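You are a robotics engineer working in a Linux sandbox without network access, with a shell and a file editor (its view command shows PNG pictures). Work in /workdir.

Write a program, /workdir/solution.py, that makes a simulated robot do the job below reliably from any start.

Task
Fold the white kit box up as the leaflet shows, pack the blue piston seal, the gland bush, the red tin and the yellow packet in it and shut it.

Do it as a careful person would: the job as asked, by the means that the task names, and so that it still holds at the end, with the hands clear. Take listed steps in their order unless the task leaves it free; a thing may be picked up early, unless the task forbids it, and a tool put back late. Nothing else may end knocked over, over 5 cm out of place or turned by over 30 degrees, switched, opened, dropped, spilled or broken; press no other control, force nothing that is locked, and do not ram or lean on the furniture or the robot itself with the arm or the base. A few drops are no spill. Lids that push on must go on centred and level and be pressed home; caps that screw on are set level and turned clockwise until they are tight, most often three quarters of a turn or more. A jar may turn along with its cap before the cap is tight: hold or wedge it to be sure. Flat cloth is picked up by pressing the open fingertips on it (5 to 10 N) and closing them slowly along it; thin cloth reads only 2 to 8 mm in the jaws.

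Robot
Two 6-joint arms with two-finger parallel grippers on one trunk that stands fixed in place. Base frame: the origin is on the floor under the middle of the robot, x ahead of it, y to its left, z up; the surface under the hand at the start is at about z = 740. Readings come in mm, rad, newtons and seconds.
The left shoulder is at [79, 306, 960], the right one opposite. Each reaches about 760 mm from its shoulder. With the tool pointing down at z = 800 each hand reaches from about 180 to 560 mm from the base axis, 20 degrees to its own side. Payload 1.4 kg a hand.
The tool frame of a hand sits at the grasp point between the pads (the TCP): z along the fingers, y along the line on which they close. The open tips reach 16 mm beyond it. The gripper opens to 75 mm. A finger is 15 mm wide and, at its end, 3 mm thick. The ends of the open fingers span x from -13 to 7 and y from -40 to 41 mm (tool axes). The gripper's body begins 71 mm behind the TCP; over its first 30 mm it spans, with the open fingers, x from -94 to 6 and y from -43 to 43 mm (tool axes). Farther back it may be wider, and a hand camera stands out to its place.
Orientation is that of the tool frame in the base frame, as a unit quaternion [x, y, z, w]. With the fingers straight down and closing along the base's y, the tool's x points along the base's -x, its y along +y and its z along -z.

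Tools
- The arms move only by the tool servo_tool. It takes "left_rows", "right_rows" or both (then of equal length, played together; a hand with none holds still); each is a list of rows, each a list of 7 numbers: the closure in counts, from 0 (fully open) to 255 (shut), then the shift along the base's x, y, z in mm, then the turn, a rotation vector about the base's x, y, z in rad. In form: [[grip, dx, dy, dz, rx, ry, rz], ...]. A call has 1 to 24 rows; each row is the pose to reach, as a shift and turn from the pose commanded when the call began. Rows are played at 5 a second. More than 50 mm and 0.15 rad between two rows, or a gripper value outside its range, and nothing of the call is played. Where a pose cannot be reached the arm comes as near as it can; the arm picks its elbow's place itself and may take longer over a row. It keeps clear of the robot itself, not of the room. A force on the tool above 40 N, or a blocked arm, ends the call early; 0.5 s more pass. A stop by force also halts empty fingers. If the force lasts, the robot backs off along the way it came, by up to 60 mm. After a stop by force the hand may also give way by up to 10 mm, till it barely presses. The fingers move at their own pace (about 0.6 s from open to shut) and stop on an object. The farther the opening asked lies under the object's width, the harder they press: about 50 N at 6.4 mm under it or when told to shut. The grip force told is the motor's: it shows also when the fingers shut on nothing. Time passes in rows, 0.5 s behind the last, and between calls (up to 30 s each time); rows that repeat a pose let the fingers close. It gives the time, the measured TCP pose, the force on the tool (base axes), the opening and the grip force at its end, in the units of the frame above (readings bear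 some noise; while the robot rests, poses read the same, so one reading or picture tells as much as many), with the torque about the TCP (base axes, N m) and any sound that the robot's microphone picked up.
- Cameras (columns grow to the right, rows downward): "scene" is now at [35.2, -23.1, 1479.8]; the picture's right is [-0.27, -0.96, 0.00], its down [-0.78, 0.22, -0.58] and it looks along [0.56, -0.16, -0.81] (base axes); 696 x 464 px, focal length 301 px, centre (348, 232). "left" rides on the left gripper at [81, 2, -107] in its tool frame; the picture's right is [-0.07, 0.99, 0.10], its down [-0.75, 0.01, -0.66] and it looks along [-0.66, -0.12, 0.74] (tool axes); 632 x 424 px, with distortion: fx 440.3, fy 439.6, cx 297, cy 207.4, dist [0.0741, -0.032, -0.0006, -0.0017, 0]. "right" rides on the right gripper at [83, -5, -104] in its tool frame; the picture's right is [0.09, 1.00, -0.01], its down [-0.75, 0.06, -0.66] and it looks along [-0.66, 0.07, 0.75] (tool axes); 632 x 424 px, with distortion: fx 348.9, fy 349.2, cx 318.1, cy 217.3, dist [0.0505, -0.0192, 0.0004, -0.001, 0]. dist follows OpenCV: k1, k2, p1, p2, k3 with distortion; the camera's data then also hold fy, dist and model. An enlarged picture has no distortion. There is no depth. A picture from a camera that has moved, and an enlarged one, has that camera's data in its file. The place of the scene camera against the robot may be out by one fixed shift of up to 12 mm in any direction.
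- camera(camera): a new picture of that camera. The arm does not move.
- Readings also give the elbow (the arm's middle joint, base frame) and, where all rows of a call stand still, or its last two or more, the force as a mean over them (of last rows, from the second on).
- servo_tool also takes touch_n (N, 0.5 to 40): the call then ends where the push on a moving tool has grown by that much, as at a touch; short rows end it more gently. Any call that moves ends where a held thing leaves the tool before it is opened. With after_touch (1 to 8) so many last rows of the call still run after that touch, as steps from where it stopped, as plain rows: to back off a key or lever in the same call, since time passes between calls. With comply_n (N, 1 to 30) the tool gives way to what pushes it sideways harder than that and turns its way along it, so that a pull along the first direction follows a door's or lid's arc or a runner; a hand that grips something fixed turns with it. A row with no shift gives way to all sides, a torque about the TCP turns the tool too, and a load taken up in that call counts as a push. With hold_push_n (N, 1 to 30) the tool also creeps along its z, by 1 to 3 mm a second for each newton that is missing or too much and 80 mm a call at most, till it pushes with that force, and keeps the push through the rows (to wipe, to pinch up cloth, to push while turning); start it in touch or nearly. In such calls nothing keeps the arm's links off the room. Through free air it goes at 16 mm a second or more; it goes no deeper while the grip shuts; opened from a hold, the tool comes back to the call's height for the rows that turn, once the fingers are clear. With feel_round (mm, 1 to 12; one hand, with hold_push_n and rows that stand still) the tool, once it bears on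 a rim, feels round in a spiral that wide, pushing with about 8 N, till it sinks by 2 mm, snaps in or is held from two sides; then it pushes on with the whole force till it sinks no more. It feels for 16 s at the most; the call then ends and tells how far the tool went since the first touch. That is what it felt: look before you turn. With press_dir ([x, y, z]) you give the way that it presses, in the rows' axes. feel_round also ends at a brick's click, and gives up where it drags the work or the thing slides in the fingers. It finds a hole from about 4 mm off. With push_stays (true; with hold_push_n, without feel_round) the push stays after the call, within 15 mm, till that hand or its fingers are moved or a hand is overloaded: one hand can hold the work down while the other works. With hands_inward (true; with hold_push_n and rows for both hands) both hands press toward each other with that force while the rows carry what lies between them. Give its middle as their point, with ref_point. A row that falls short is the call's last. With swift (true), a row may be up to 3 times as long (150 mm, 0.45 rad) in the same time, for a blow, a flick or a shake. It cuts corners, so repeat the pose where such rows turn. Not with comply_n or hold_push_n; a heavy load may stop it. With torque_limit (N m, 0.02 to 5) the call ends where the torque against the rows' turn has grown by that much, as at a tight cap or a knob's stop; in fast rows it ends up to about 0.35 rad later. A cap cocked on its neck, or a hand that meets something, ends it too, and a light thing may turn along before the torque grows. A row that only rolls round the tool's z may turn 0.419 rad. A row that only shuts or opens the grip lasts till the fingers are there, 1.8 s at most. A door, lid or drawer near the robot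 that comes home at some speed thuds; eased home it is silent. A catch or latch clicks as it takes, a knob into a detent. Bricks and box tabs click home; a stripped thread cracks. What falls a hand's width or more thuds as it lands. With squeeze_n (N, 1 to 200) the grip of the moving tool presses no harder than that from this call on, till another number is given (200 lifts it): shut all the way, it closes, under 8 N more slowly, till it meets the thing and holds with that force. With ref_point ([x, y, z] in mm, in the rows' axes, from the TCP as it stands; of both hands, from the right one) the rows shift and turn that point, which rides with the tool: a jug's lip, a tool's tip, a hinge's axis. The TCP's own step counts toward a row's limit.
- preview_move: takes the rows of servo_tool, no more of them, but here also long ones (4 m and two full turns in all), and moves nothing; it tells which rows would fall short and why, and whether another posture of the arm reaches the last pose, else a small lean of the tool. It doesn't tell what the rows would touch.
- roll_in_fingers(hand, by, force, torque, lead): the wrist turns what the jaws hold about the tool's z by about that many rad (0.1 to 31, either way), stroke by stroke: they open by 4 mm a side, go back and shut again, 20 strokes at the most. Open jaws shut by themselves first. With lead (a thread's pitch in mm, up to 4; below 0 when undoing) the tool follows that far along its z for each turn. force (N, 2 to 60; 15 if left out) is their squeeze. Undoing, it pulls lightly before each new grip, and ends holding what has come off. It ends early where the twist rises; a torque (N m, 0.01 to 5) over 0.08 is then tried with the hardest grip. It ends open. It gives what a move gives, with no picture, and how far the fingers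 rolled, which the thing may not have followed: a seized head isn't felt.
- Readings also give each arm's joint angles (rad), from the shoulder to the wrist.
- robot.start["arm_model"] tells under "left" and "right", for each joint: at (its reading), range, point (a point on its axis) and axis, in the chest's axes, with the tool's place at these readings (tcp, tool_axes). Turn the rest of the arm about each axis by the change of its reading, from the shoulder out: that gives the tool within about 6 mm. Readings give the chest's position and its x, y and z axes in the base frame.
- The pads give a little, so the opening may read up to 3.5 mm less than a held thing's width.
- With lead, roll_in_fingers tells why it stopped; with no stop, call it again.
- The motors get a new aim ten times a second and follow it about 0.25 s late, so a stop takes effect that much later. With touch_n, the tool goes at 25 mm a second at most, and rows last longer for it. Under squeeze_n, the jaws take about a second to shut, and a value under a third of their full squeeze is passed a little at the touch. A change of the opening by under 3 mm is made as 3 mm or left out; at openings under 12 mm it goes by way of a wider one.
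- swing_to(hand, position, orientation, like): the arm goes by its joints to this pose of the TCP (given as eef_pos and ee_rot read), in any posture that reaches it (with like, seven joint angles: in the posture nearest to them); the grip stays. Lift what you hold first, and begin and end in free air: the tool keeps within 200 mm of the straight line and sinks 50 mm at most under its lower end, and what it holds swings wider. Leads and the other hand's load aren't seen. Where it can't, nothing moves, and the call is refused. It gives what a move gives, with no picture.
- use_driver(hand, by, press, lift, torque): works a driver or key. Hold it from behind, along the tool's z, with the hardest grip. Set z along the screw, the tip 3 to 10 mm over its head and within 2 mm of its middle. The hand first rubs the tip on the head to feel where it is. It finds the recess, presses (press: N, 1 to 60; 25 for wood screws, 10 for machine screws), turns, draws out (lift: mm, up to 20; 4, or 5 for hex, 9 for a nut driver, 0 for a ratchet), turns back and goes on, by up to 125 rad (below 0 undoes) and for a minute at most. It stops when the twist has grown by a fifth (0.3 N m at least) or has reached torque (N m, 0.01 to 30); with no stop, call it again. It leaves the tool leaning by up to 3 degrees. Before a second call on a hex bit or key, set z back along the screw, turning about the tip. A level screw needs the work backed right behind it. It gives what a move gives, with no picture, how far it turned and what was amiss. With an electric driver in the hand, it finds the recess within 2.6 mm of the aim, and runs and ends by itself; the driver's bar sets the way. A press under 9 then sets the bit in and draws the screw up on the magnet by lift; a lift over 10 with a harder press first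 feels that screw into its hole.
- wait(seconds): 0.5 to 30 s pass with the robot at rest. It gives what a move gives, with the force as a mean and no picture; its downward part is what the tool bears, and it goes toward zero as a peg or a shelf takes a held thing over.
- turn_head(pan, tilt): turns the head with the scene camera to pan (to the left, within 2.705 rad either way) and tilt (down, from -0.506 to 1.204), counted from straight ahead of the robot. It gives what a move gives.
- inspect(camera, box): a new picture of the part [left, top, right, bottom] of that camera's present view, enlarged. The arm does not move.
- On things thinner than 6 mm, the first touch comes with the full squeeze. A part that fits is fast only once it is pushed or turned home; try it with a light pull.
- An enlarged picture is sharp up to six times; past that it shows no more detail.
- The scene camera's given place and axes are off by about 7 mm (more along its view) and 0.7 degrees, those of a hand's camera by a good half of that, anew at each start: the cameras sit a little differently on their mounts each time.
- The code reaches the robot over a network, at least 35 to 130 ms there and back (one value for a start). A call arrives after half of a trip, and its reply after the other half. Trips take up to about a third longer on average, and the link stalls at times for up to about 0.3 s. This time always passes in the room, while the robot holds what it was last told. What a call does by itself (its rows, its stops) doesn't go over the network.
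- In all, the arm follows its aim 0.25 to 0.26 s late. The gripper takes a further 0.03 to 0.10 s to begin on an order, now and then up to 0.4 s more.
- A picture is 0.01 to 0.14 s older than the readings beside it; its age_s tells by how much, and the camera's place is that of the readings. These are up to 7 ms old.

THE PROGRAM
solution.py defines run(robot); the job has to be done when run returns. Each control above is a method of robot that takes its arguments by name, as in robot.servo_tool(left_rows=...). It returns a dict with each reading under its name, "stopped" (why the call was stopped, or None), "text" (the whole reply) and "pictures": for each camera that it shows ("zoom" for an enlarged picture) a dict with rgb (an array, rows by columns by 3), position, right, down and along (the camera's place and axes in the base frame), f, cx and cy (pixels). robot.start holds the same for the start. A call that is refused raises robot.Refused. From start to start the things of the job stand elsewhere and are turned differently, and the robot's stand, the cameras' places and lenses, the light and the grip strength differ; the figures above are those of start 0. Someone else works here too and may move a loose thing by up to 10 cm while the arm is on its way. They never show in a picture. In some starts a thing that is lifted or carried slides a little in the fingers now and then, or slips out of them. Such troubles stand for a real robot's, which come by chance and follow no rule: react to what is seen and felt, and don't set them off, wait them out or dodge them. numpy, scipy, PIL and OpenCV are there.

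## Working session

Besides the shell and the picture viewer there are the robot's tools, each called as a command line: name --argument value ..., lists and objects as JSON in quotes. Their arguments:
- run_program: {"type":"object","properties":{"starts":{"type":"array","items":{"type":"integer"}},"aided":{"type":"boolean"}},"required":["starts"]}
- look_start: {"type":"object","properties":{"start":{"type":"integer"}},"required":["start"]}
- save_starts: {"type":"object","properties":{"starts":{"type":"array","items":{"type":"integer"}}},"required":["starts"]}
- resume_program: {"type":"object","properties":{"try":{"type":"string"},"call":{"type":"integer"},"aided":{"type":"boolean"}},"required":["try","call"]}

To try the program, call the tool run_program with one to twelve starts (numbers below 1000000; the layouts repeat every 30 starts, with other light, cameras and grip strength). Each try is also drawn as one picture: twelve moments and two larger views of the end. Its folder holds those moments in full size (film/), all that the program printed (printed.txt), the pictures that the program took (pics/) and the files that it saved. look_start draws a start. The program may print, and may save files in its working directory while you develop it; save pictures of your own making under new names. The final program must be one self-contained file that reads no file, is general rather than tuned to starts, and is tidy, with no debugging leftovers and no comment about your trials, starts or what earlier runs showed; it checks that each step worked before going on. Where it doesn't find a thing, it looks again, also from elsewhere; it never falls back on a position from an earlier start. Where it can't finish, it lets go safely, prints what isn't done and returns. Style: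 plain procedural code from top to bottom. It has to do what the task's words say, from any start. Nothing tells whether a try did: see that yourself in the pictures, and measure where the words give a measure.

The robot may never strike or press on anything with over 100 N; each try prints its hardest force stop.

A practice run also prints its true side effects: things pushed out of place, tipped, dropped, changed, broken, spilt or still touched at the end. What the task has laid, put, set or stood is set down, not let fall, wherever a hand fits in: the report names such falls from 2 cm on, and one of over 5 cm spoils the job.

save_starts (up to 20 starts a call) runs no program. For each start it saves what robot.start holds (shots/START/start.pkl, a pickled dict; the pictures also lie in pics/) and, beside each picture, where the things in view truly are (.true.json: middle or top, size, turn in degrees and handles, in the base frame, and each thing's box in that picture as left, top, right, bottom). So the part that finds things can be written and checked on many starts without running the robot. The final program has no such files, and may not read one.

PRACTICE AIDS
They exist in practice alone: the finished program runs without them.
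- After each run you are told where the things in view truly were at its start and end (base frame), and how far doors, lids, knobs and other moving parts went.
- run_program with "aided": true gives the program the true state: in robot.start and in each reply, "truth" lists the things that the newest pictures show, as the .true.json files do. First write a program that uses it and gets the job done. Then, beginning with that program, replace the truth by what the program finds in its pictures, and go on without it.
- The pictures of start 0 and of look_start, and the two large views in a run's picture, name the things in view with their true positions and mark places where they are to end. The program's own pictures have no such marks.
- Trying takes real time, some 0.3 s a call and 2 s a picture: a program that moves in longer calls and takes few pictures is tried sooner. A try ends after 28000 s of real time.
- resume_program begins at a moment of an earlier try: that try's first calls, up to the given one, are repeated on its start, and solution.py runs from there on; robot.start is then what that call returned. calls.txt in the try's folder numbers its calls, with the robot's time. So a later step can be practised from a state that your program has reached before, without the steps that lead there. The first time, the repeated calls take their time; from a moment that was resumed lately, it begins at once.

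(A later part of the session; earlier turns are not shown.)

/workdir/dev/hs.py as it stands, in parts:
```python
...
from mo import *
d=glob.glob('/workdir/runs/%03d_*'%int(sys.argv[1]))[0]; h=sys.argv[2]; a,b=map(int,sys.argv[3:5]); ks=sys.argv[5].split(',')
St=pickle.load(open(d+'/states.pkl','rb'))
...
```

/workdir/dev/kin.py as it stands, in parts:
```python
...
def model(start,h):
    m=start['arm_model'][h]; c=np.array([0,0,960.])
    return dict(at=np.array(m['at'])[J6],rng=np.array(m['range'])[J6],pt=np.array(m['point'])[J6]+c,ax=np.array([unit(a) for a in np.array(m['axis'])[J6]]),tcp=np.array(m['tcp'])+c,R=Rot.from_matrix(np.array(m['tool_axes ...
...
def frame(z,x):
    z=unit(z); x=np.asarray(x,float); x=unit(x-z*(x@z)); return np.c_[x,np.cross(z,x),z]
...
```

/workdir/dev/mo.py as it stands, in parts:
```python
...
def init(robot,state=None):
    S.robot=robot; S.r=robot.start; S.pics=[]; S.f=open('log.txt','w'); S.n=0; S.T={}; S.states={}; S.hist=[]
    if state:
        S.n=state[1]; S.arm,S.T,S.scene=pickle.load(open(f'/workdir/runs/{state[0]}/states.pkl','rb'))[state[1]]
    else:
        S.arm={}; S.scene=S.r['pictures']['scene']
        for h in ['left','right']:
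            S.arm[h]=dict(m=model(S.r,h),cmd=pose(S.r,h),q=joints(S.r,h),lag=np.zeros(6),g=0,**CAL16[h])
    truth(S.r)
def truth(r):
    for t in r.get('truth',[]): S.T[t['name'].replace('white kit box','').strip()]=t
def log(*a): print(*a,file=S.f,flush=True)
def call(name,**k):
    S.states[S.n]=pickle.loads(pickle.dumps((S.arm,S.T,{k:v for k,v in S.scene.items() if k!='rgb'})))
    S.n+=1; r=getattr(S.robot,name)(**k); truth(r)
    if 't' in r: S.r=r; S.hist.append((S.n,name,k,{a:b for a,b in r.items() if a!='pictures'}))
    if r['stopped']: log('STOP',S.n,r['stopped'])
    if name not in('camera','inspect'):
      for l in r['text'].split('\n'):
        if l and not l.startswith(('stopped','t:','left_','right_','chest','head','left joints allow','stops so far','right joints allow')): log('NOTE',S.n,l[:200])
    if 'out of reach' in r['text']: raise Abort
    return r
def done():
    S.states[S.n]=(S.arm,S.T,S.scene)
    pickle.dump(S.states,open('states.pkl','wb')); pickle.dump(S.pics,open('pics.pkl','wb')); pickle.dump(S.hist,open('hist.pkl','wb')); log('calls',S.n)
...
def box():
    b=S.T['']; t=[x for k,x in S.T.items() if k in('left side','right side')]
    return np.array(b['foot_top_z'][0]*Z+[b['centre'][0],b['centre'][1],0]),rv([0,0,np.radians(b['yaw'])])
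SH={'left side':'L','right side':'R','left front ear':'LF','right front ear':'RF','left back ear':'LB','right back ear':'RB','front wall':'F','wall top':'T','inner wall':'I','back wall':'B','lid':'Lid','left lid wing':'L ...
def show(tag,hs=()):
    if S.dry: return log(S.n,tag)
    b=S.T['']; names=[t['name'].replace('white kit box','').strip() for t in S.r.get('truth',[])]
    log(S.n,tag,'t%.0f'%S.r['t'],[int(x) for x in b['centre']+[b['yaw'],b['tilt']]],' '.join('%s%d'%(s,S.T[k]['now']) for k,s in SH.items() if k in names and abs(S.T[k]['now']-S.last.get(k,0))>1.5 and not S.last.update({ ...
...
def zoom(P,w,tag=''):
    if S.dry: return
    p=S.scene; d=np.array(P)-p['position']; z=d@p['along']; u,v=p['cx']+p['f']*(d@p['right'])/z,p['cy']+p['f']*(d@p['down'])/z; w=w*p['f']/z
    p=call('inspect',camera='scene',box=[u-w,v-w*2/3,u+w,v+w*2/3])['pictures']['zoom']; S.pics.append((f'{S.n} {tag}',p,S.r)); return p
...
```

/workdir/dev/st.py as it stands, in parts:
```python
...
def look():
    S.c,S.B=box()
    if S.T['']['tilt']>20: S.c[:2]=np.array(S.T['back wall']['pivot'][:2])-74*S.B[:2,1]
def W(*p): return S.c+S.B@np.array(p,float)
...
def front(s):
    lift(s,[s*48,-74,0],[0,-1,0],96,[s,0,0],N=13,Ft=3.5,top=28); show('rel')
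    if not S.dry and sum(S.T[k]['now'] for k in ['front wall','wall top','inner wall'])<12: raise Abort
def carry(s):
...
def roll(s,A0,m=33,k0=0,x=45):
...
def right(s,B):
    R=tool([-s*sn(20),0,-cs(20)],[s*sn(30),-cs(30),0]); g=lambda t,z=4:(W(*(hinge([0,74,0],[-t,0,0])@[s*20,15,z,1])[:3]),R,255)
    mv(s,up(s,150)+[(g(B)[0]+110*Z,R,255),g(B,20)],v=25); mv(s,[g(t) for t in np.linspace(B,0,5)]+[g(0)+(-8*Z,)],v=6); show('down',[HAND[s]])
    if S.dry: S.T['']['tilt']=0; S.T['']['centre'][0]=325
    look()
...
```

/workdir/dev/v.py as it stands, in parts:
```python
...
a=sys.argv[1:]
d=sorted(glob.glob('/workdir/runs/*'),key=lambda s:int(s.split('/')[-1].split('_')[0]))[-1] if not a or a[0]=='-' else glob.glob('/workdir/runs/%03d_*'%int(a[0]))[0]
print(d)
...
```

```bash
mkdir -p /workdir/dev/parts; cd /workdir/dev/parts; cat > p1.py <<'E'
"""Fold the flat kit box, pack the four parts in it and shut it.

Lengths are in mm, forces in N and fold angles in degrees. A hand is named by
its side s: -1 is left, +1 is right. The box frame has its origin under the
middle of the floor panel, x to the right, y toward the lid and z up.
"""
import re
from types import SimpleNamespace

import cv2
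import numpy as np
from scipy.ndimage import map_coordinates
from scipy.spatial.transform import Rotation

S = SimpleNamespace()  # all that is known about the robot and the work
HAND = {-1: "left", 1: "right"}
Z = np.array([0, 0, 1.0])
rad, deg, norm = np.radians, np.degrees, np.linalg.norm


class Stuck(Exception):
    """A step could not be done."""


# ---------------------------------------------------------------- geometry


def sn(a):
    return np.sin(rad(a))


def cs(a):
    return np.cos(rad(a))


def wrap(a):
    return (a + 180) % 360 - 180


def unit(v):
    v = np.asarray(v, float)
    return v / (norm(v, axis=-1, keepdims=True) + 1e-12)


def rot(v):
    """The rotation matrix of a rotation vector (rad)."""
    return cv2.Rodrigues(np.array(v, float))[0]


def rotvec(R):
    return Rotation.from_matrix(R).as_rotvec()


def spin(a):
    return rot([0, 0, rad(a)])


def axes(z, x):
    """Tool axes with z as given and x as near to the given way as can be."""
    z = unit(z)
    x = unit(np.array(x, float) - z * (z @ x))
    return np.c_[x, np.cross(z, x), z]


def about(point, turn):
    """The 4 x 4 motion that turns about a point (rotation vector in degrees)."""
    M = np.eye(4)
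    M[:3, :3] = rot(rad(turn))
    M[:3, 3] = point - M[:3, :3] @ point
    return M


def apply(M, p):
    return np.asarray(p, float) @ M[:3, :3].T + M[:3, 3]


# ---------------------------------------------------------------- the box

CARD = 1.4  # half the card's thickness


def mirrored(half):
    return half + [(-x, y) for x, y in half[::-1]]


def make_panels():
    """name: (parent, point on the crease, crease axis, outline when flat)"""
    panels = {
        "floor": (None, None, None, mirrored([(86.5, -74), (86.5, 74)])),
        "front": ("floor", (0, -74), (-1, 0), mirrored([(87.4, -119), (87.4, -79), (86, -74)])),
        "top": ("front", (0, -119), (-1, 0), mirrored([(83.1, -125.9), (83.1, -119)])),
        "inner": ("top", (0, -125.9), (-1, 0), mirrored(
            [(29.7, -167.5), (32, -170.5), (62.6, -170.5), (64.6, -167.5), (80.3, -167.5), (83.1, -125.9)])),
        "back": ("floor", (0, 74), (1, 0), mirrored([(86, 74), (86, 119.1)])),
        "lid": ("back", (0, 119.1), (1, 0), mirrored([(82.1, 119.1), (82.1, 256.4), (76.8, 257.6)])),
        "flap": ("lid", (0, 257.6), (1, 0), mirrored([(76.8, 257.6), (65.2, 293.1)])),
    }
    for s in (-1, 1):
        for name, parent, point, axis, outline in [
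            ("side", "floor", (s * 86.5, 0), (0, -s), [(86.5, -70.8), (130.6, -70.8), (130.6, 70.8), (86.5, 70.8)]),
            ("front ear", ("side", s), (0, -70.8), (-1, 0),
             [(89.2, -70.8), (89.2, -128.3), (118.8, -128.3), (128.7, -108.3), (128.7, -70.8)]),
            ("back ear", ("side", s), (0, 70.8), (1, 0),
             [(128.7, 70.8), (128.7, 103), (118.8, 123), (89.2, 123), (89.2, 70.8)]),
            ("wing", "lid", (s * 82.1, 0), (0, -s),
             [(82.1, 125), (88.9, 126.8), (97.6, 132.6), (108.6, 146.8), (118.3, 165.5), (118.3, 235.7),
              (82.1, 249.6)]),
        ]:
            panels[name, s] = (parent, point, axis, [(s * x, y) for x, y in outline][::s])
    return panels


PANELS = make_panels()
NAMES = list(PANELS)

# What is estimated from the pictures lies in one vector, S.x: the box's x, y and
# yaw, the table's height, how far the tray is rocked back, the fold angles, the
# error of the scene camera and, for each arm, the errors of its joints (0:6),
# of its stand (6:11) and of its camera's mount (11:17), and its sag (17:20).
TABLE, ROCK = 3, 4
FOLD = {name: 4 + i for i, name in enumerate(NAMES) if i}
SCENE = slice(19, 25)
ARM = {-1: slice(25, 45), 1: slice(45, 65)}
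SPREAD = np.r_[0, 0, 0, 10, np.zeros(15), [9] * 3, [.7] * 3,
               ([2.5] * 6 + [8, 8, 3, .3, .3] + [4] * 3 + [.5] * 3 + [1] * 3) * 2]


def box_frame(x):
    M = np.eye(4)
    M[:3, :3] = spin(x[2])
    M[:3, 3] = x[0], x[1], x[TABLE]
    return M


def panel_frames(x):
    """For each panel, the motion from the flat blank to where it is."""
    F = [box_frame(x) @ about([0, 74, CARD], [-x[ROCK], 0, 0])]
    for name in NAMES[1:]:
        parent, point, axis, _ = PANELS[name]
        F.append(F[NAMES.index(parent)] @ about([*point, CARD], np.array([*axis, 0]) * x[FOLD[name]]))
    return np.array(F)


def angle(name):
    return S.x[FOLD[name]]


def at(*p):
    """A point of the box frame in the base frame."""
    return apply(box_frame(S.x), p)


def along(*v):
    """A direction of the box frame in the base frame."""
    return spin(S.x[2]) @ np.array(v, float)


def tool(z, x=(0, -1, 0)):
    """Tool axes given in the box frame."""
    return spin(S.x[2]) @ axes(z, x)


# ---------------------------------------------------------------- the arms

JOINTS = [0, 1, 3, 4, 5, 6]
TIP = np.array([0, 0, 16.0])  # the fingertips in the tool frame
STIFFNESS = np.array([80, 80, 80, 10, 10, 10]) * 1e3  # of the joints, N mm / rad
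LAG = np.array([4, 13, 11, 7, 7, 8]) * 1e-3  # by how much friction keeps a joint back, rad


def arm_model(start, s):
    m, chest = start["arm_model"][HAND[s]], np.array(start["chest position"])
    return dict(at=np.array(m["at"])[JOINTS], range=np.array(m["range"])[JOINTS].T,
                point=np.array(m["point"])[JOINTS] + chest, axis=unit(np.array(m["axis"])[JOINTS]),
                tcp=m["tcp"] + chest, R=Rotation.from_matrix(np.array(m["tool_axes"]).T).as_matrix())


def forward(s, q):
    """The TCP, the tool's axes and each joint's point and axis at these joint angles."""
    m, R, t, points, lines = S.model[s], np.eye(3), np.zeros(3), [], []
    for point, axis, a in zip(m["point"], m["axis"], q - m["at"]):
        points.append(R @ point + t)
        lines.append(R @ axis)
        R = R @ rot(axis * a)
        t = points[-1] - R @ point
    return R @ m["tcp"] + t, R @ m["R"], np.array(points), np.array(lines)


def inverse(s, p, R, q):
    """Joint angles near q for a pose of the TCP, and by how much they miss it."""
    for _ in range(40):
        p0, R0, points, lines = forward(s, q)
        e = np.r_[p - p0, 200 * rotvec(R @ R0.T)]
        if abs(e).max() < .02:
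            break
        J = np.c_[np.cross(lines, p0 - points), 200 * lines]
        step = np.linalg.solve(J @ J.T + 25 * np.eye(6), J @ e)
        q = np.clip(q + step * min(1, .4 / abs(step).max()), *S.model[s]["range"])
    return q, abs(e).max()


def stand(s, x):
    """Where the arm's stand truly is, as a motion from where it is said to be."""
    c = x[ARM[s]]
    M = about(S.model[s]["point"][0], [c[9], c[10], 0])
    M[:3, 3] += c[6:9]
    return M


def joint_errors(s, q, x):
    c = x[ARM[s]]
    p, R, points, lines = forward(s, q)
    lever = (np.cross(p + R @ [-40, 0, -130] - points, -Z) * lines).sum(1) / 300
    return rad(c[:6] + lever * c[[17, 17, 18, 19, 19, 19]])


def true_pose(s, q, x=None):
    """The fingertips, the tool's axes and the joints as they truly lie at these joint readings."""
    x = S.x if x is None else x
    M = stand(s, x)
    p, R, points, _ = forward(s, q + joint_errors(s, q, x))
    return apply(M, p + R @ TIP), M[:3, :3] @ R, apply(M, points)


def true_inverse(s, tip, R, q):
    M = np.linalg.inv(stand(s, S.x))
    for _ in range(2):
        errors = joint_errors(s, q, S.x)
        q, miss = inverse(s, apply(M, tip - R @ TIP), M[:3, :3] @ R, q + errors)
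        q = q - errors
    return q, miss


def read_pose(s):
    return np.array(S.reply[HAND[s] + "_eef_pos"]), Rotation.from_quat(S.reply[HAND[s] + "_ee_rot"]).as_matrix()


def read_joints(s):
    return inverse(s, *read_pose(s), np.array(S.reply[HAND[s] + "_joint angles"])[JOINTS])[0]


def gap(s):
    return S.reply[HAND[s] + "_finger_gap"]


def tip_now(s):
    return true_pose(s, read_joints(s))[0]


def aim(s):
    return true_pose(s, S.arm[s]["q"])[:2]


def tip_jacobian(s, q):
    p, R, points, lines = forward(s, q)
    return np.cross(lines, p + R @ TIP - points)


def push_now(s):
    """The force with which the fingertips press, from how far they trail their command."""
    J = tip_jacobian(s, S.arm[s]["q"])
    return S.arm[s]["push"] + np.linalg.solve(J.T @ (J / STIFFNESS[:, None]), aim(s)[0] - tip_now(s))


def call(name, **arguments):
    reply = getattr(S.robot, name)(**arguments)
    if "left_eef_pos" in reply:
        S.reply = reply
        S.clicks += sum(line.count("click") for line in reply["text"].split("\n") if "heard" in line)
    return reply


def plan(paths, speed, ramp):
    """Each arm's state at every row along paths of (tip, tool axes[, opening[, push]])."""
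    here = {s: (*aim(s), S.arm[s]["gap"], S.arm[s]["push"]) for s in paths}
    state, rows = S.arm, []
    for k in range(max(map(len, paths.values()))):
        there, n = {}, 1
        for s, path in paths.items():
            tip, R, opening, push = (*path[min(k, len(path) - 1)], None, None)[:4]
            a = here[s]
            b = there[s] = tip, R, a[2] if opening is None else opening, 0 * Z if push is None else push
            n = max(n, norm(b[0] - a[0]) / speed, norm(rotvec(R @ a[1].T)) / .13, norm(b[3] - a[3]) / ramp)
        for u in np.linspace(0, 1, int(np.ceil(n - .01)) + 1)[1:]:
            state = dict(state)
            for s, old in state.items():
                q, opening, push = old["q"], old["gap"], old["push"]
                if s in paths:
                    a, b = here[s], there[s]
                    tip, opening, push = (a[j] + (b[j] - a[j]) * u for j in (0, 2, 3))
                    q, miss = true_inverse(s, tip, rot(u * rotvec(b[1] @ a[1].T)) @ a[1], q)
                    if miss > 5:
                        raise Stuck(f"the {HAND[s]} hand cannot reach {tip.round()}")
                lag = np.clip(old["lag"] + 2 * (q - old["q"]), -LAG, LAG)
                low, high = S.model[s]["range"]
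                command = np.clip(q + lag + tip_jacobian(s, q) @ push / STIFFNESS, low + .005, high - .005)
                state[s] = dict(q=q, lag=lag, gap=opening, push=push, command=forward(s, command)[:2])
            rows.append(state)
        here = there
    return rows


def move(paths, speed=40, ramp=3, **options):
    """Play the hands' paths together; speed is in mm a row and ramp in N a row."""
    states, hands, i, stops = plan(paths, speed, ramp), list(paths), 0, 0
    while i < len(states):
        rows, index = {s: [] for s in hands}, []
        last = {s: S.arm[s]["command"] for s in hands}
        for j in range(i, len(states)):
            step = {s: (states[j][s]["command"][0] - last[s][0], rotvec(states[j][s]["command"][1] @ last[s][1].T))
                    for s in hands}
            n = int(max(max(norm(d) / 48, norm(w) / .135) for d, w in step.values())) + 1
            if index and (len(index) + n > 24 or max(norm(r[-1][4:]) for r in rows.values()) > 1.4):
                break
            for s in hands:
                p, R = S.arm[s]["command"]
                for u in np.linspace(0, 1, n + 1)[1:]:
                    rows[s].append([round(255 * (1 - states[j][s]["gap"] / 75))] + np.r_[
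                        last[s][0] + u * step[s][0] - p, rotvec(rot(u * step[s][1]) @ last[s][1] @ R.T)].tolist())
                last[s] = states[j][s]["command"]
            index += [j] * n
        reply = call("servo_tool", **{HAND[s] + "_rows": r for s, r in rows.items()}, **options)
        row = re.search(r"row (\d+)", reply["stopped"] or "")
        j = index[min(len(index), int(row.group(1))) - 1] if row else index[-1]
        S.arm, i = {s: dict(a) for s, a in states[j].items()}, j + 1
        if reply["stopped"] or "out of reach" in reply["text"]:
            for s in HAND:
                S.arm[s]["command"] = read_pose(s)
            stops += 1
            if "left the tool" not in (reply["stopped"] or "") or stops > 3:
                raise Stuck(reply["stopped"] or "a hand fell short of its aim")
            hands, i = list(HAND), j


def go(s, *path, **options):
    move({s: path}, **options)


def rise(s, height=75, opening=None):
    """Waypoints that take the push off and lift the hand."""
    tip, R = aim(s)
    return [(tip, R, opening), (np.r_[tip[:2], max(tip[2], S.x[TABLE] + height)], R)]

E
cat > p2.py <<'E'

# ---------------------------------------------------------------- seeing the box


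def make_edges():
    """Points along all panel borders: panel, x, y, direction (2), and the crease's index in S.x (0: a cut edge)."""
    rows, labels = [], np.full((480, 280), -1, np.int16)
    for i, (name, (_, _, _, outline)) in enumerate(PANELS.items()):
        corners = np.array(outline, float)
        cv2.fillPoly(labels, [np.round(corners + [140, 180]).astype(np.int32)], i)
        for a, b in zip(corners, np.roll(corners, -1, 0)):
            crease = 0
            for other, (parent, point, axis, _) in PANELS.items():
                if parent and name in (other, parent) and abs((np.array([a, b]) - point) @ axis[::-1]).max() < .1:
                    crease = FOLD[other]
            n = int(norm(b - a) / 4)
            rows += [(i, *(a + (b - a) * (k + .5) / n), *unit(b - a), crease) for k in range(n)]
    return np.array(rows), labels


EDGES, LABELS = make_edges()


def edge_points(x, eye):
    """Where the borders of the faces turned to the eye lie, their directions, and the way out of each face."""
    F = panel_frames(x)[EDGES[:, 0].astype(int)]
    P = np.einsum("nij,nj->ni", F[:, :3, :2], EDGES[:, 1:3]) + CARD * F[:, :3, 2] + F[:, :3, 3]
    D = np.einsum("nij,nj->ni", F[:, :3, :2], EDGES[:, 3:5])
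    out = np.cross(D, F[:, :3, 2])
    face = np.sign(((eye - P) * F[:, :3, 2]).sum(1))[:, None]
    fold = np.clip(x[EDGES[:, 5].astype(int)] * (EDGES[:, 5] > 0) / 90, 0, 1)[:, None]
    return P + CARD * (face * F[:, :3, 2] - np.where(face > 0, 1, -.3) * fold * out), D, out


def arm_balls(s, own_camera=False):
    """Balls (x, y, z, radius) that cover an arm."""
    tip, R, joints = true_pose(s, read_joints(s))
    balls = [(-44, 0, -120, 62), (-44, 0, -170, 50), (-44, 0, -215, 52), (-44, 0, -255, 62)]
    if not own_camera:
        balls += [(95, 0, -143, 34), (55, 0, -146, 18), (25, 0, -146, 18)]
    for x, y, z, r in [(0, 2, -4, 9), (-4, 3, -15, 13), (-12, 4, -30, 21), (-8, 8, -50, 20), (-38, 8, -52, 24),
                       (-12, 12, -76, 26), (-62, 12, -80, 32)]:
        balls += [(x, k * (y + gap(s) / 2), z, r) for k in (-1, 1)]
    balls = np.array(balls, float)
    balls[:, :3] = tip + balls[:, :3] @ R.T
    links = np.vstack([np.linspace(joints[1], joints[2], 8), np.linspace(joints[2], joints[3], 8)])
    return np.vstack([balls, np.c_[links, [66] * 16]])


def hidden(view, eye, P):
    """Which points an arm or the trunk hides from the eye."""
    rays, centres = unit(P - eye), view["balls"][:, :3] - eye
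    depth = rays @ centres.T
    near = (centres ** 2).sum(1) - depth ** 2 < view["balls"][:, 3] ** 2
    behind = (near & (depth > 0) & (depth < norm(P - eye, axis=1)[:, None])).any(1)
    return behind | (view["side"] == 0) & (eye[0] + rays[:, 0] / rays[:, 2] * (880 - eye[2]) < 165)


def picture_axes(picture):
    return Rotation.from_matrix(np.c_[picture["right"], picture["down"], picture["along"]]).as_matrix()


def camera_pose(view, x):
    """The true place and axes of the camera that took a view."""
    s = view["side"]
    if not s:
        return view["position"] + x[SCENE][:3], rot(rad(x[SCENE][3:])) @ view["axes"]
    tip, R, _ = true_pose(s, view["q"], x)
    c = x[ARM[s]]
    return tip + R @ (S.mount[s][0] - TIP + c[11:14]), R @ rot(rad(c[14:17])) @ S.mount[s][1]


def project(view, eye, R, P):
    """The pixels of points; what lies behind or far beside the camera lands outside the picture."""
    D = (P - eye) @ R
    depth = np.maximum(D[..., 2], 1)
    x, y = D[..., 0] / depth, D[..., 1] / depth
    if "dist" in view:
        k1, k2, p1, p2 = view["dist"][:4]
        r = np.minimum(x * x + y * y, 2)
        k = 1 + k1 * r + k2 * r * r
        x, y = x * k + 2 * p1 * x * y + p2 * (r + 2 * x * x), y * k + p1 * (r + 2 * y * y) + 2 * p2 * x * y
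    return np.stack([view["cx"] + view["f"] * x, view["cy"] + view.get("fy", view["f"]) * y], -1)


def in_picture(view, u, margin=5):
    return ((u > margin) & (u < np.array(view["rgb"].shape[1::-1]) - 1 - margin)).all(-1)


def take(s, points=None):
    """A view from a hand's camera or, for s = 0, from the scene camera, enlarged round the points if given."""
    name = HAND.get(s, "scene")
    if points is None:
        view = dict(call("camera", camera=name)["pictures"][name])
    else:
        u = project(S.overview, *camera_pose(S.overview, S.x), points)
        size = np.array(S.overview["rgb"].shape[1::-1])
        half = size * np.clip(((np.ptp(u, axis=0) + 16) / size).max(), 1 / 6, .9) / 2
        middle = np.clip((u.min(0) + u.max(0)) / 2, half, size - half)
        view = dict(call("inspect", camera=name, box=np.r_[middle - half, middle + half].tolist())["pictures"]["zoom"])
    view.update(side=s, axes=picture_axes(view), balls=np.vstack([arm_balls(k, k == s) for k in HAND]))
    if s:
        R = view["axes"] @ S.mount[s][1].T
        view["q"] = inverse(s, view["position"] - R @ S.mount[s][0], R, read_joints(s))[0]
        view["load"] = norm(S.arm[s]["push"])
    return view


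def whiteness(view):
    if "white" not in view:
        rgb = cv2.GaussianBlur(view["rgb"].astype(np.float32), (0, 0), .9)
        view["white"] = np.log(.7 * rgb.min(2) + .3 * rgb.mean(2) + 25)
    return view["white"]


def edge_maps(view, slack):
    """For eight directions, how clearly an edge passes within slack pixels of each pixel (0 to 1)."""
    slack = max(1, int(round(slack)))
    if ("maps", slack) not in view:
        white = cv2.GaussianBlur(whiteness(view), (0, 0), 1)
        gx, gy = cv2.Sobel(white, -1, 1, 0) / 8, cv2.Sobel(white, -1, 0, 1) / 8
        floor, maps = 1.5 * np.median(np.hypot(gx, gy)), []
        for a in np.arange(8) * 22.5:
            g = np.maximum(abs(gx * cs(a) + gy * sn(a)) - 1.2 * abs(gy * cs(a) - gx * sn(a)) - floor, 0)
            g = (g / (g + .008)).astype(np.float32)
            g = cv2.dilate(cv2.blur(g, (3, 3)), np.ones((2 * (slack // 2) + 1,) * 2))
            maps.append(cv2.GaussianBlur(g, (0, 0), slack / 2))
        view["maps", slack] = np.array(maps)
    return view["maps", slack]


def visible_edges(view, x, eye, R):
    """The edge points that the view should show: indices, points, image normals, and whether the cut face shows."""
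    P, D, out = edge_points(x, eye)
    u = project(view, eye, R, P)
    crease = EDGES[:, 5].astype(int)
    k = np.flatnonzero(in_picture(view, u) & ((P - eye) @ R[:, 2] > 40) & ((crease == 0) | (x[crease] > 25)))
    k = k[~hidden(view, eye, P[k])]
    for i, M in enumerate(np.linalg.inv(panel_frames(x))):
        a, b = apply(M, eye) - CARD * Z, apply(M, P[k]) - CARD * Z
        hit = a[:2] + (b[:, :2] - a[:2]) * (a[2] / (a[2] - b[:, 2] + 1e-9))[:, None]
        col, row = np.clip(hit + [140.5, 180.5], 0, [279, 479]).astype(int).T
        k = k[(LABELS[row, col] != i) | (b[:, 2] * np.sign(a[2]) > -.5)]
    t = unit(project(view, eye, R, P[k] + D[k]) - u[k])
    n = np.c_[t[:, 1], -t[:, 0]]
    n *= np.where(((project(view, eye, R, P[k] + out[k]) - u[k]) * n).sum(1) < 0, -1, 1)[:, None]
    return k, P[k], n, (crease[k] == 0) & ((unit(eye - P[k]) * out[k]).sum(1) > .15)


def pixels_per_mm(view):
    return view["f"] / norm(view["position"] - at(0, 30, 20))


def support(view, x, slack, motions=None, panels=None):
    """How well a view's edges bear out the state x (slack in mm), for each rigid motion of the box."""
    eye, R = camera_pose(view, x)
    k, P, n, _ = visible_edges(view, x, eye, R)
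    if panels is not None:
        keep = np.isin(EDGES[k, 0], panels)
        k, P, n = k[keep], P[keep], n[keep]
    maps = edge_maps(view, slack * pixels_per_mm(view))
    way = np.round(np.arctan2(n[:, 1], n[:, 0]) / np.pi * 8).astype(int) % 8
    P = P[None] if motions is None else P @ motions[:, :3, :3].transpose(0, 2, 1) + motions[:, None, :3, 3]
    u = project(view, eye, R, P)
    inside = in_picture(view, u, 1)
    u = np.where(inside[..., None], u + .5, 0).astype(int)
    return ((maps[way, u[..., 1], u[..., 0]] - .25) * inside) @ np.where(EDGES[k, 5] > 0, .5, 1)


def measure_edges(view, x, eye, R, reach):
    """Find the picture's edge near each visible edge point: indices, pixels, normals, found."""
    k, P, n, cut = visible_edges(view, x, eye, R)
    u, steps = project(view, eye, R, P), np.arange(-reach - 1.5, reach + 1.6, .5)
    U = u[:, None, None] + steps[:, None, None] * n[:, None, None] \
        + np.array([-3, -1, 1, 3])[:, None] * (n @ [[0, 1], [-1, 0]])[:, None, None]
    v = map_coordinates(whiteness(view), [U[..., 1], U[..., 0]], order=1, mode="nearest")
    v = np.exp(v).mean(2)
    drop = (v[:, :-2] - v[:, 2:]) / v.max(1, keepdims=True, initial=1)
    flat = (P[:, 2] < x[TABLE] + 4) & (EDGES[k, 5] == 0)
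    drop = np.where((cut | flat)[:, None], drop, abs(drop))
    rows = np.arange(len(k))
    j = (drop * (1 - .5 * (steps[1:-1] / (reach + 1)) ** 2))[:, 1:-1].argmax(1) + 1
    a, b, c = drop[rows, j - 1], drop[rows, j], drop[rows, j + 1]
    offset = steps[j + 1] + .5 * np.clip(.5 * (a - c) / (a - 2 * b + c - 1e-9), -1, 1)
    return k, u + offset[:, None] * n, n, (b > .012) & (b >= a) & (b >= c)


def refine(views, x, cov, reaches=(4, 3, 2, 1.2, 1.2)):
    """Fit the state to the views' edges (reaches in mm). Gives the state, its covariance and the share that fits."""
    n, prior = len(x), np.r_[x, np.zeros(6 * len(views))]
    wobble = [(.5 + .15 * v["load"] if v["side"] else .05) * np.array([1, 1, 1, .3, .3, .3]) for v in views]
    P = np.diag(np.r_[np.zeros(n), np.concatenate(wobble) ** 2])
    P[:n, :n] = cov
    y, loose = prior.copy(), [i for i in range(SCENE.start) if cov[i, i] > 0]
    for reach in reaches:
        H, g, shown, fitting = np.zeros_like(P), np.zeros(len(y)), np.zeros(len(NAMES)), np.zeros(len(NAMES))
        for i, view in enumerate(views):
            own = slice(n + 6 * i, n + 6 * i + 6)

            def pose(y):
                eye, R = camera_pose(view, y)
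                return eye + y[own][:3], rot(rad(y[own][3:])) @ R

            eye, R = pose(y)
            pixels = max(2, reach * pixels_per_mm(view))
            k, seen, normal, found = measure_edges(view, y, eye, R, pixels)
            points = edge_points(y, eye)[0][k]
            miss = ((seen - project(view, eye, R, points)) * normal).sum(1)
            J = np.zeros((len(k), len(y)))
            for j in loose + list(np.r_[ARM.get(view["side"], SCENE), own]):
                z = y + .01 * (np.arange(len(y)) == j)
                u = project(view, eye, R, edge_points(z, eye)[0][k]) if j in loose else project(view, *pose(z), points)
                J[:, j] = (miss - ((seen - u) * normal).sum(1)) / .01
            weight = found * (abs(J).max(1, initial=0) < 200) * np.where(EDGES[k, 5] > 0, .1, .5) \
                / (1 + (miss / (.3 * pixels)) ** 2)
            H += J.T @ (J * weight[:, None])
            g += J.T @ (weight * (miss + J @ (y - prior)))
            panel, cut = EDGES[k, 0].astype(int), EDGES[k, 5] == 0
            shown += np.bincount(panel, cut, len(NAMES))
            fitting += np.bincount(panel, cut & found & (abs(miss) < .7 * pixels), len(NAMES))
        after = np.linalg.solve(np.eye(len(y)) + P @ H, P)
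        y = prior + after @ g
    return y[:n], (after + after.T)[:n, :n] / 2, fitting.sum() / (shown.sum() + 10)


def loosen(spreads):
    """The covariance with the given entries of the state set free again."""
    cov = S.cov.copy()
    for i, spread in spreads.items():
        cov[i], cov[:, i] = 0, 0
        cov[i, i] = spread ** 2
    return cov


def seek_pose(views, x, shift, turn, step):
    """The state with the box moved to where the views show it, at most shift mm and turn degrees away."""
    shifts = np.arange(-shift, shift + .1, step)
    shifts = np.stack(np.meshgrid(shifts, shifts), -1).reshape(-1, 2)
    motions = np.tile(np.eye(4), (len(shifts), 1, 1))
    motions[:, :2, 3] = shifts
    best = -np.inf, x
    for a in np.arange(-turn, turn + .1, step / 2):
        y = x.copy()
        y[2] += a
        score = sum(support(view, y, step, motions) for view in views)
        y[:2] += shifts[score.argmax()]
        best = max(best, (score.max(), y), key=lambda b: b[0])
    return best[1]


def seek_angle(views, x, name, low, high):
    """The state with one fold set to the angle that the views show."""
    family = [name]
    for other, panel in PANELS.items():
        family += [other] * (panel[0] in family)
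    tried = np.tile(x, (int((high - low) / (1 if name in ("back", "lid") else 2.5)) + 1, 1))
    tried[:, FOLD[name]] = np.linspace(low, high, len(tried))
    scores = [sum(support(view, y, 2, panels=[NAMES.index(k) for k in family])[0] for view in views) for y in tried]
    return tried[np.argmax(scores)]


GRID = 4  # mm a pixel in the plan of the table
PLAN = np.stack(np.meshgrid(np.arange(100, 900, GRID), np.arange(-680, 680, GRID), indexing="ij"), -1)


def plan_view(view, xy, height):
    """The view's colours at the given places on a level plane, and where it shows that plane."""
    eye, R = camera_pose(view, S.x)
    P = np.concatenate([xy, np.full(xy.shape[:2] + (1,), S.x[TABLE] + height)], -1)
    u = project(view, eye, R, P).astype(np.float32)
    shows = in_picture(view, u, 1) & ((P - eye) @ R[:, 2] > 30)
    shows[shows] = ~hidden(view, eye, P[shows])
    return cv2.remap(view["rgb"].astype(np.float32), u[..., 0], u[..., 1], cv2.INTER_LINEAR), shows


def find_blank(view):
    """The state with the flat blank where its outline shows best, anywhere on the table."""
    rgb, shows = plan_view(view, PLAN, 2)
    white = cv2.GaussianBlur(np.log(rgb.min(2) + 25), (0, 0), 1.6)
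    g = np.stack(np.gradient(white), -1)
    g = (g / (norm(g, axis=2, keepdims=True) + .01) * shows[..., None]).astype(np.float32)
    g, cut = np.pad(g, ((40, 40), (0, 0), (0, 0))), EDGES[EDGES[:, 5] == 0]
    best = -np.inf, None
    for yaw in range(-180, 180, 3):
        R, pattern = spin(yaw)[:2, :2], np.zeros((129, 129, 2), np.float32)
        pattern[tuple(np.round((cut[:, 1:3] - [0, 60]) @ R.T / GRID + 64).astype(int).T)] = \
            (cut[:, [4, 3]] * [-1, 1]) @ R.T
        score = cv2.matchTemplate(g, pattern, cv2.TM_CCORR)
        i, j = np.unravel_index(score.argmax(), score.shape)
        best = max(best, (score.max(), [*(PLAN[i + 24, j + 64] - R @ [0, 60]), yaw]), key=lambda b: b[0])
    return np.r_[best[1], S.x[3:]]

E
cat > ../build.py <<'E'
import glob
open('/workdir/dev/sol.py','w').write(''.join(open(f).read() for f in sorted(glob.glob('/workdir/dev/parts/p*.py'))).rstrip()+'\n')
E
cat > p9.py <<'E'

# ---------------------------------------------------------------- the job


def begin(robot):
    S.robot, S.reply, S.clicks = robot, robot.start, 0
    S.model = {s: arm_model(robot.start, s) for s in HAND}
    S.x, S.cov = np.zeros(len(SPREAD)), np.diag(SPREAD ** 2)
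    S.x[2], S.x[TABLE] = -90, 740
    S.arm, S.mount = {}, {}
    for s in HAND:
        p, R = read_pose(s)
        picture = robot.start["pictures"][HAND[s]]
        S.arm[s] = dict(q=read_joints(s), lag=np.zeros(6), gap=75, push=0 * Z, command=(p, R))
        S.mount[s] = (picture["position"] - p) @ R, R.T @ picture_axes(picture)
E
cd /workdir; python3 dev/build.py; cat > /tmp/t.py <<'E'
import sys,pickle,json,time; sys.path.insert(0,'/workdir/dev')
from sol import *
for i in range(40):
    st=pickle.load(open(f'/workdir/shots/{i}/start.pkl','rb')); T=json.load(open(f'/workdir/shots/{i}/pics/000_scene.true.json'))['things'][0]
    begin(SimpleNamespace(start=st,camera=lambda camera:dict(pictures=st['pictures'])))
    t=time.time(); v=take(0); x=find_blank(v); y,c,q=refine([v],x,loosen({0:20,1:20,2:5}),(10,7,5,5))
    print(i,np.round(y[:3]-[*T['centre'][:2],T['yaw']]).astype(int),'%.2f'%q,end='; ')
print(time.time()-t)
E
python3 /tmp/t.py
```

```text
0 [-2 -3 -1] 0.95; 1 [ 1 -2  1] 0.91; 2 [-9 -4 -1] 0.94; 3 [3 5 0] 0.92; 4 [-7 -7 -1] 0.94; 5 [-9 -8  0] 0.96; 6 [-11  12   0] 0.89; 7 [-9 -5  0] 0.94; 8 [-6 -1  0] 0.95; 9 [11  9  0] 0.91; 10 [1 0 0] 0.89; 11 [ -9 -16   0] 0.95; 12 [-1 10  0] 0.90; 13 [ 1 11  1] 0.94; 14 [ 9 30  1] 0.89; 15 [0 1 0] 0.93; 16 [ 6 -3 -1] 0.73; 17 [-9 -5  1] 0.94; 18 [-9 -7 -1] 0.88; 19 [-1 15  0] 0.92; 20 [ 8 -2  0] 0.94; 21 [12 -2  0] 0.92; 22 [9 4 0] 0.92; 23 [14  4  0] 0.92; 24 [13  6  0] 0.93; 25 [-4  8  1] 0.93; 26 [-4 -5  0] 0.90; 27 [-5 16  1] 0.89; 28 [-7 11  0] 0.92; 29 [-3  1  0] 0.89; 30 [-10  -6   0] 0.90; 31 [-7 14  0] 0.91; 32 [-8 -2 -1] 0.91; 33 [-11   5   0] 0.92; 34 [ 4 -2  0] 0.90; 35 [ 2  7 -1] 0.93; 36 [-10   5  -1] 0.91; 37 [ 5 18  0] 0.93; 38 [ 7 -2  0] 0.94; 39 [ 8  0 -1] 0.91; 0.5164651870727539
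```

```bash
cd /workdir/dev; cat > parts/p3.py <<'E'

# ---------------------------------------------------------------- getting to know the robot and the table


def upright(heading, lean=0):
    """Tool axes pointing down, leaning toward the heading, with the camera looking that way."""
    return spin(heading) @ axes([sn(lean), 0, -cs(lean)], [-1, 0, 0])


def above(x, y, height):
    return np.array([x, y, S.x[TABLE] + height])


def clear_view(*hands):
    """Take the hands out to the sides."""
    move({s: rise(s, 170) + [(above(220, -s * 520, 220), upright(-s * 30))] for s in hands})


def steady(view):
    """Take a hand's view of the box into the estimate, first seeking how the camera is truly turned."""
    s, (eye, _) = view["side"], camera_pose(view, S.x)
    wide = 9 if S.cov[ARM[s], ARM[s]][5, 5] > 3 else 3
    turns = np.stack(np.meshgrid(*[np.linspace(-wide, wide, 15)] * 3), -1).reshape(-1, 3)
    motions = np.array([about(eye, turn) for turn in turns])
    best = motions[support(view, S.x, wide * 1.2, motions).argmax()]
    P = visible_edges(view, S.x, *camera_pose(view, S.x))[1][::6]
    if len(P) < 8:
        return False
    seen, x = project(view, *camera_pose(view, S.x), apply(best, P)), S.x
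    for _ in range(3):
        u = project(view, *camera_pose(view, x), P)
        J = np.array([(project(view, *camera_pose(view, x + d), P) - u).ravel() / .01 for d in .01 * np.eye(len(x))])
        x = S.x + S.cov @ J @ np.linalg.solve(J.T @ S.cov @ J + 400 * np.eye(u.size), (seen - u).ravel() + (x - S.x) @ J)
    x, cov, share = refine([view], S.x, S.cov, (14, 10, 7, 4, 2, 1.2, 1.2), x)
    if share > .55:
        S.x, S.cov = x, cov
    return share > .55


def see_blank():
    """Find the flat blank anywhere on the table."""
    for _ in range(3):
        S.overview = take(0)
        x, _, _ = refine([S.overview], find_blank(S.overview), loosen({0: 20, 1: 20, 2: 5}), (10, 7, 5))
        view = take(0, edge_points(x, S.overview["position"])[0])
        x, cov, share = refine([view], np.r_[x[:3], S.x[3:]], loosen({0: 20, 1: 20, 2: 5}), start=x)
        if share > .6:
            S.x, S.cov = x, cov
            return
        clear_view(-1, 1)
    raise Stuck("the flat box is not to be seen")


def survey():
    """Find the blank, and learn roughly from it how the arms and the cameras are off."""
    clear_view(-1, 1)
    call("turn_head", pan=0, tilt=1.05)
    see_blank()
    for x, y, height, lean in [(250, 380, 200, 10), (370, 330, 170, 0), (290, 190, 130, 0)]:
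        paths = {}
        for s in HAND:
            d = at(0, 40, 0) - above(x, -s * y, 0)
            paths[s] = [(above(x, -s * y, height), upright(np.clip(deg(np.arctan2(d[1], d[0])), -75, 75), lean))]
        move(paths)
        for s in HAND:
            if not steady(take(s)):
                see_blank()

E
sed -i 's/def refine(views, x, cov, reaches=(4, 3, 2, 1.2, 1.2)):/def refine(views, x, cov, reaches=(4, 3, 2, 1.2, 1.2), start=None):/; s/^    for reach in reaches:/    y[:n] = x if start is None else start\n    for reach in reaches:/' parts/p2.py
cat > dv.py <<'E'
"""dev wrapper: logging, truth, state dumps"""
import sys,pickle,time,traceback,copy,os
import numpy as np
import sol
from sol import S
np.set_printoptions(precision=1,suppress=True,linewidth=220)
class D: n=0; T={}; fresh={}; views=[]; states={}; f=None; dry=False; last={}; pics=[]; hist=[]
SH={'left side':('side',-1),'right side':('side',1),'left front ear':('front ear',-1),'right front ear':('front ear',1),'left back ear':('back ear',-1),'right back ear':('back ear',1),'front wall':'front','wall top':'top','inner wall':'inner','back wall':'back','lid':'lid','left lid wing':('wing',-1),'right lid wing':('wing',1),'lid flap':'flap'}
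AB=dict(zip(SH,'L R LF RF LB RB F T I B Lid LW RW Fl'.split()))
def log(*a): print(*a,file=D.f,flush=True)
def truth(r):
    for t in r.get('truth',[]): k=t['name'].replace('white kit box','').strip(); D.T[k]=t; D.fresh[k]=D.n
def dump(): return pickle.dumps(({k:(light(v) if k=='overview' else v) for k,v in vars(S).items() if k!='robot'},D.T))
def light(v): return {k:x for k,x in v.items() if k!='white' and not isinstance(k,tuple)}
class Rob:
    def __init__(s,r): s.r=r; s.start=r.start; s.Refused=getattr(r,'Refused',Exception)
    def __getattr__(s,name):
        def f(**k):
            D.n+=1; r=getattr(s.r,name)(**k); truth(r)
            if r['stopped']: log('STOP',D.n,r['stopped'][:110])
            if name not in('camera','inspect'):
                D.hist.append((D.n,[x.name for x in traceback.extract_stack() if x.filename.endswith(('sol.py','solution.py'))][1:-2],{a:b for a,b in r.items() if a not in('pictures','text')}))
                for l in r['text'].split('\n'):
                    if l and not l.startswith(('stopped','t:','left_','right_','chest','head','left joints allow','stops so far','right joints allow')): log('NOTE',D.n,l[:160])
            return r
        return f
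def tr():
    if '' not in D.T: return ''
    b=D.T['']; return '%s %s'%([int(round(x)) for x in b['centre'][:2]+[b['yaw'],b['tilt']]],' '.join('%s%d'%(a,round(D.T[k]['now'])) for k,a in AB.items() if k in D.T and abs(D.T[k]['now']-D.last.get(k,0))>1.5 and not D.last.update({k:D.T[k]['now']})))
def show(tag,hs=()):
    log(D.n,tag,'t%.0f'%S.reply['t'],tr(),*['| %s e%s F%s g%.0f'%(sol.HAND[s][0],((sol.tip_now(s)-sol.aim(s)[0])@sol.spin(S.x[2])).round().astype(int),(sol.push_now(s)@sol.spin(S.x[2])).round().astype(int),sol.gap(s)) for s in hs])
def hook(name,after=None,before=None):
    f=getattr(sol,name)
    def g(*a,**k):
        if before: before(*a,**k)
        r=f(*a,**k)
        if after: after(r,*a,**k)
        return r
    setattr(sol,name,g)
def keep(v,*a,**k):
    import cv2
    D.views.append(dict(light(v),rgb=cv2.imencode('.png',v['rgb'])[1],n=D.n,x=S.x.copy(),T=copy.deepcopy(D.T))); v['rec']=D.views[-1]
def fitted(r,views,*a,**k):
    for v in views:
        if 'rec' in v: v['rec'].update(fit=r[0].copy(),share=r[2])
    D.share=r[2]
def mark(*a,**k):
    o=getattr(S,'overview',None)
    if o: o.pop('rec',0)
    D.states.setdefault(D.n,dump())
def main(robot,go,state=None):
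    D.f=open('log.txt','w'); t=time.time(); R=Rob(robot)
    hook('take',keep); hook('refine',fitted)
    if state:
        D.n=state[1]; s,D.T=pickle.loads(pickle.load(open(f'/workdir/runs/{state[0]}/states.pkl','rb'))[state[1]]); vars(S).update(s); S.robot=R
    else: sol.begin(R)
    truth(robot.start)
    try: go()
    except sol.Stuck as e: log('STUCK',e,[x.name for x in traceback.extract_tb(e.__traceback__) if x.name!='g'][2:])
    except Exception: log(traceback.format_exc())
    finally:
        mark(); show('end real%.0f'%(time.time()-t))
        for k in ('views','states','hist'): pickle.dump(getattr(D,k),open(k+'.pkl','wb'))
def load(run):
    import glob,cv2
    d=sorted(glob.glob('/workdir/runs/*'),key=lambda s:int(s.split('/')[-1].split('_')[0]))[run] if run<0 else glob.glob('/workdir/runs/%03d_*'%run)[0]
    st=pickle.load(open(d+'/states.pkl','rb')); s,D.T=pickle.loads(st[max(st)]); vars(S).update(s); V=pickle.load(open(d+'/views.pkl','rb'))
    for v in V: v['rgb']=cv2.imdecode(v['rgb'],1)
    D.dir=d; D.states=st
    return V
def draw(v,x=None):
    import cv2
    x=v.get('fit',v['x']) if x is None else x; im=v['rgb'].copy(); eye,R=sol.camera_pose(v,x); k,P,n,c=sol.visible_edges(v,x,eye,R)
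    for u,cr in zip(sol.project(v,eye,R,P),sol.EDGES[k,5]): cv2.circle(im,(int(u[0]+.5),int(u[1]+.5)),1,(0,0,255) if cr else (255,0,0),-1)
    return im
E
python3 build.py; cd ..; cat > solution.py <<'E'
import sys; sys.path.insert(0,'/workdir/dev')
import sol,dv
from dv import *
def run(robot): main(robot,go)
def go():
    hook('steady',lambda r,v:log(D.n,v['side'],'%.2f'%D.share,S.x[:4],S.x[sol.ARM[v['side']]][:9]))
    sol.survey()
E
```

```text
(no output)
```

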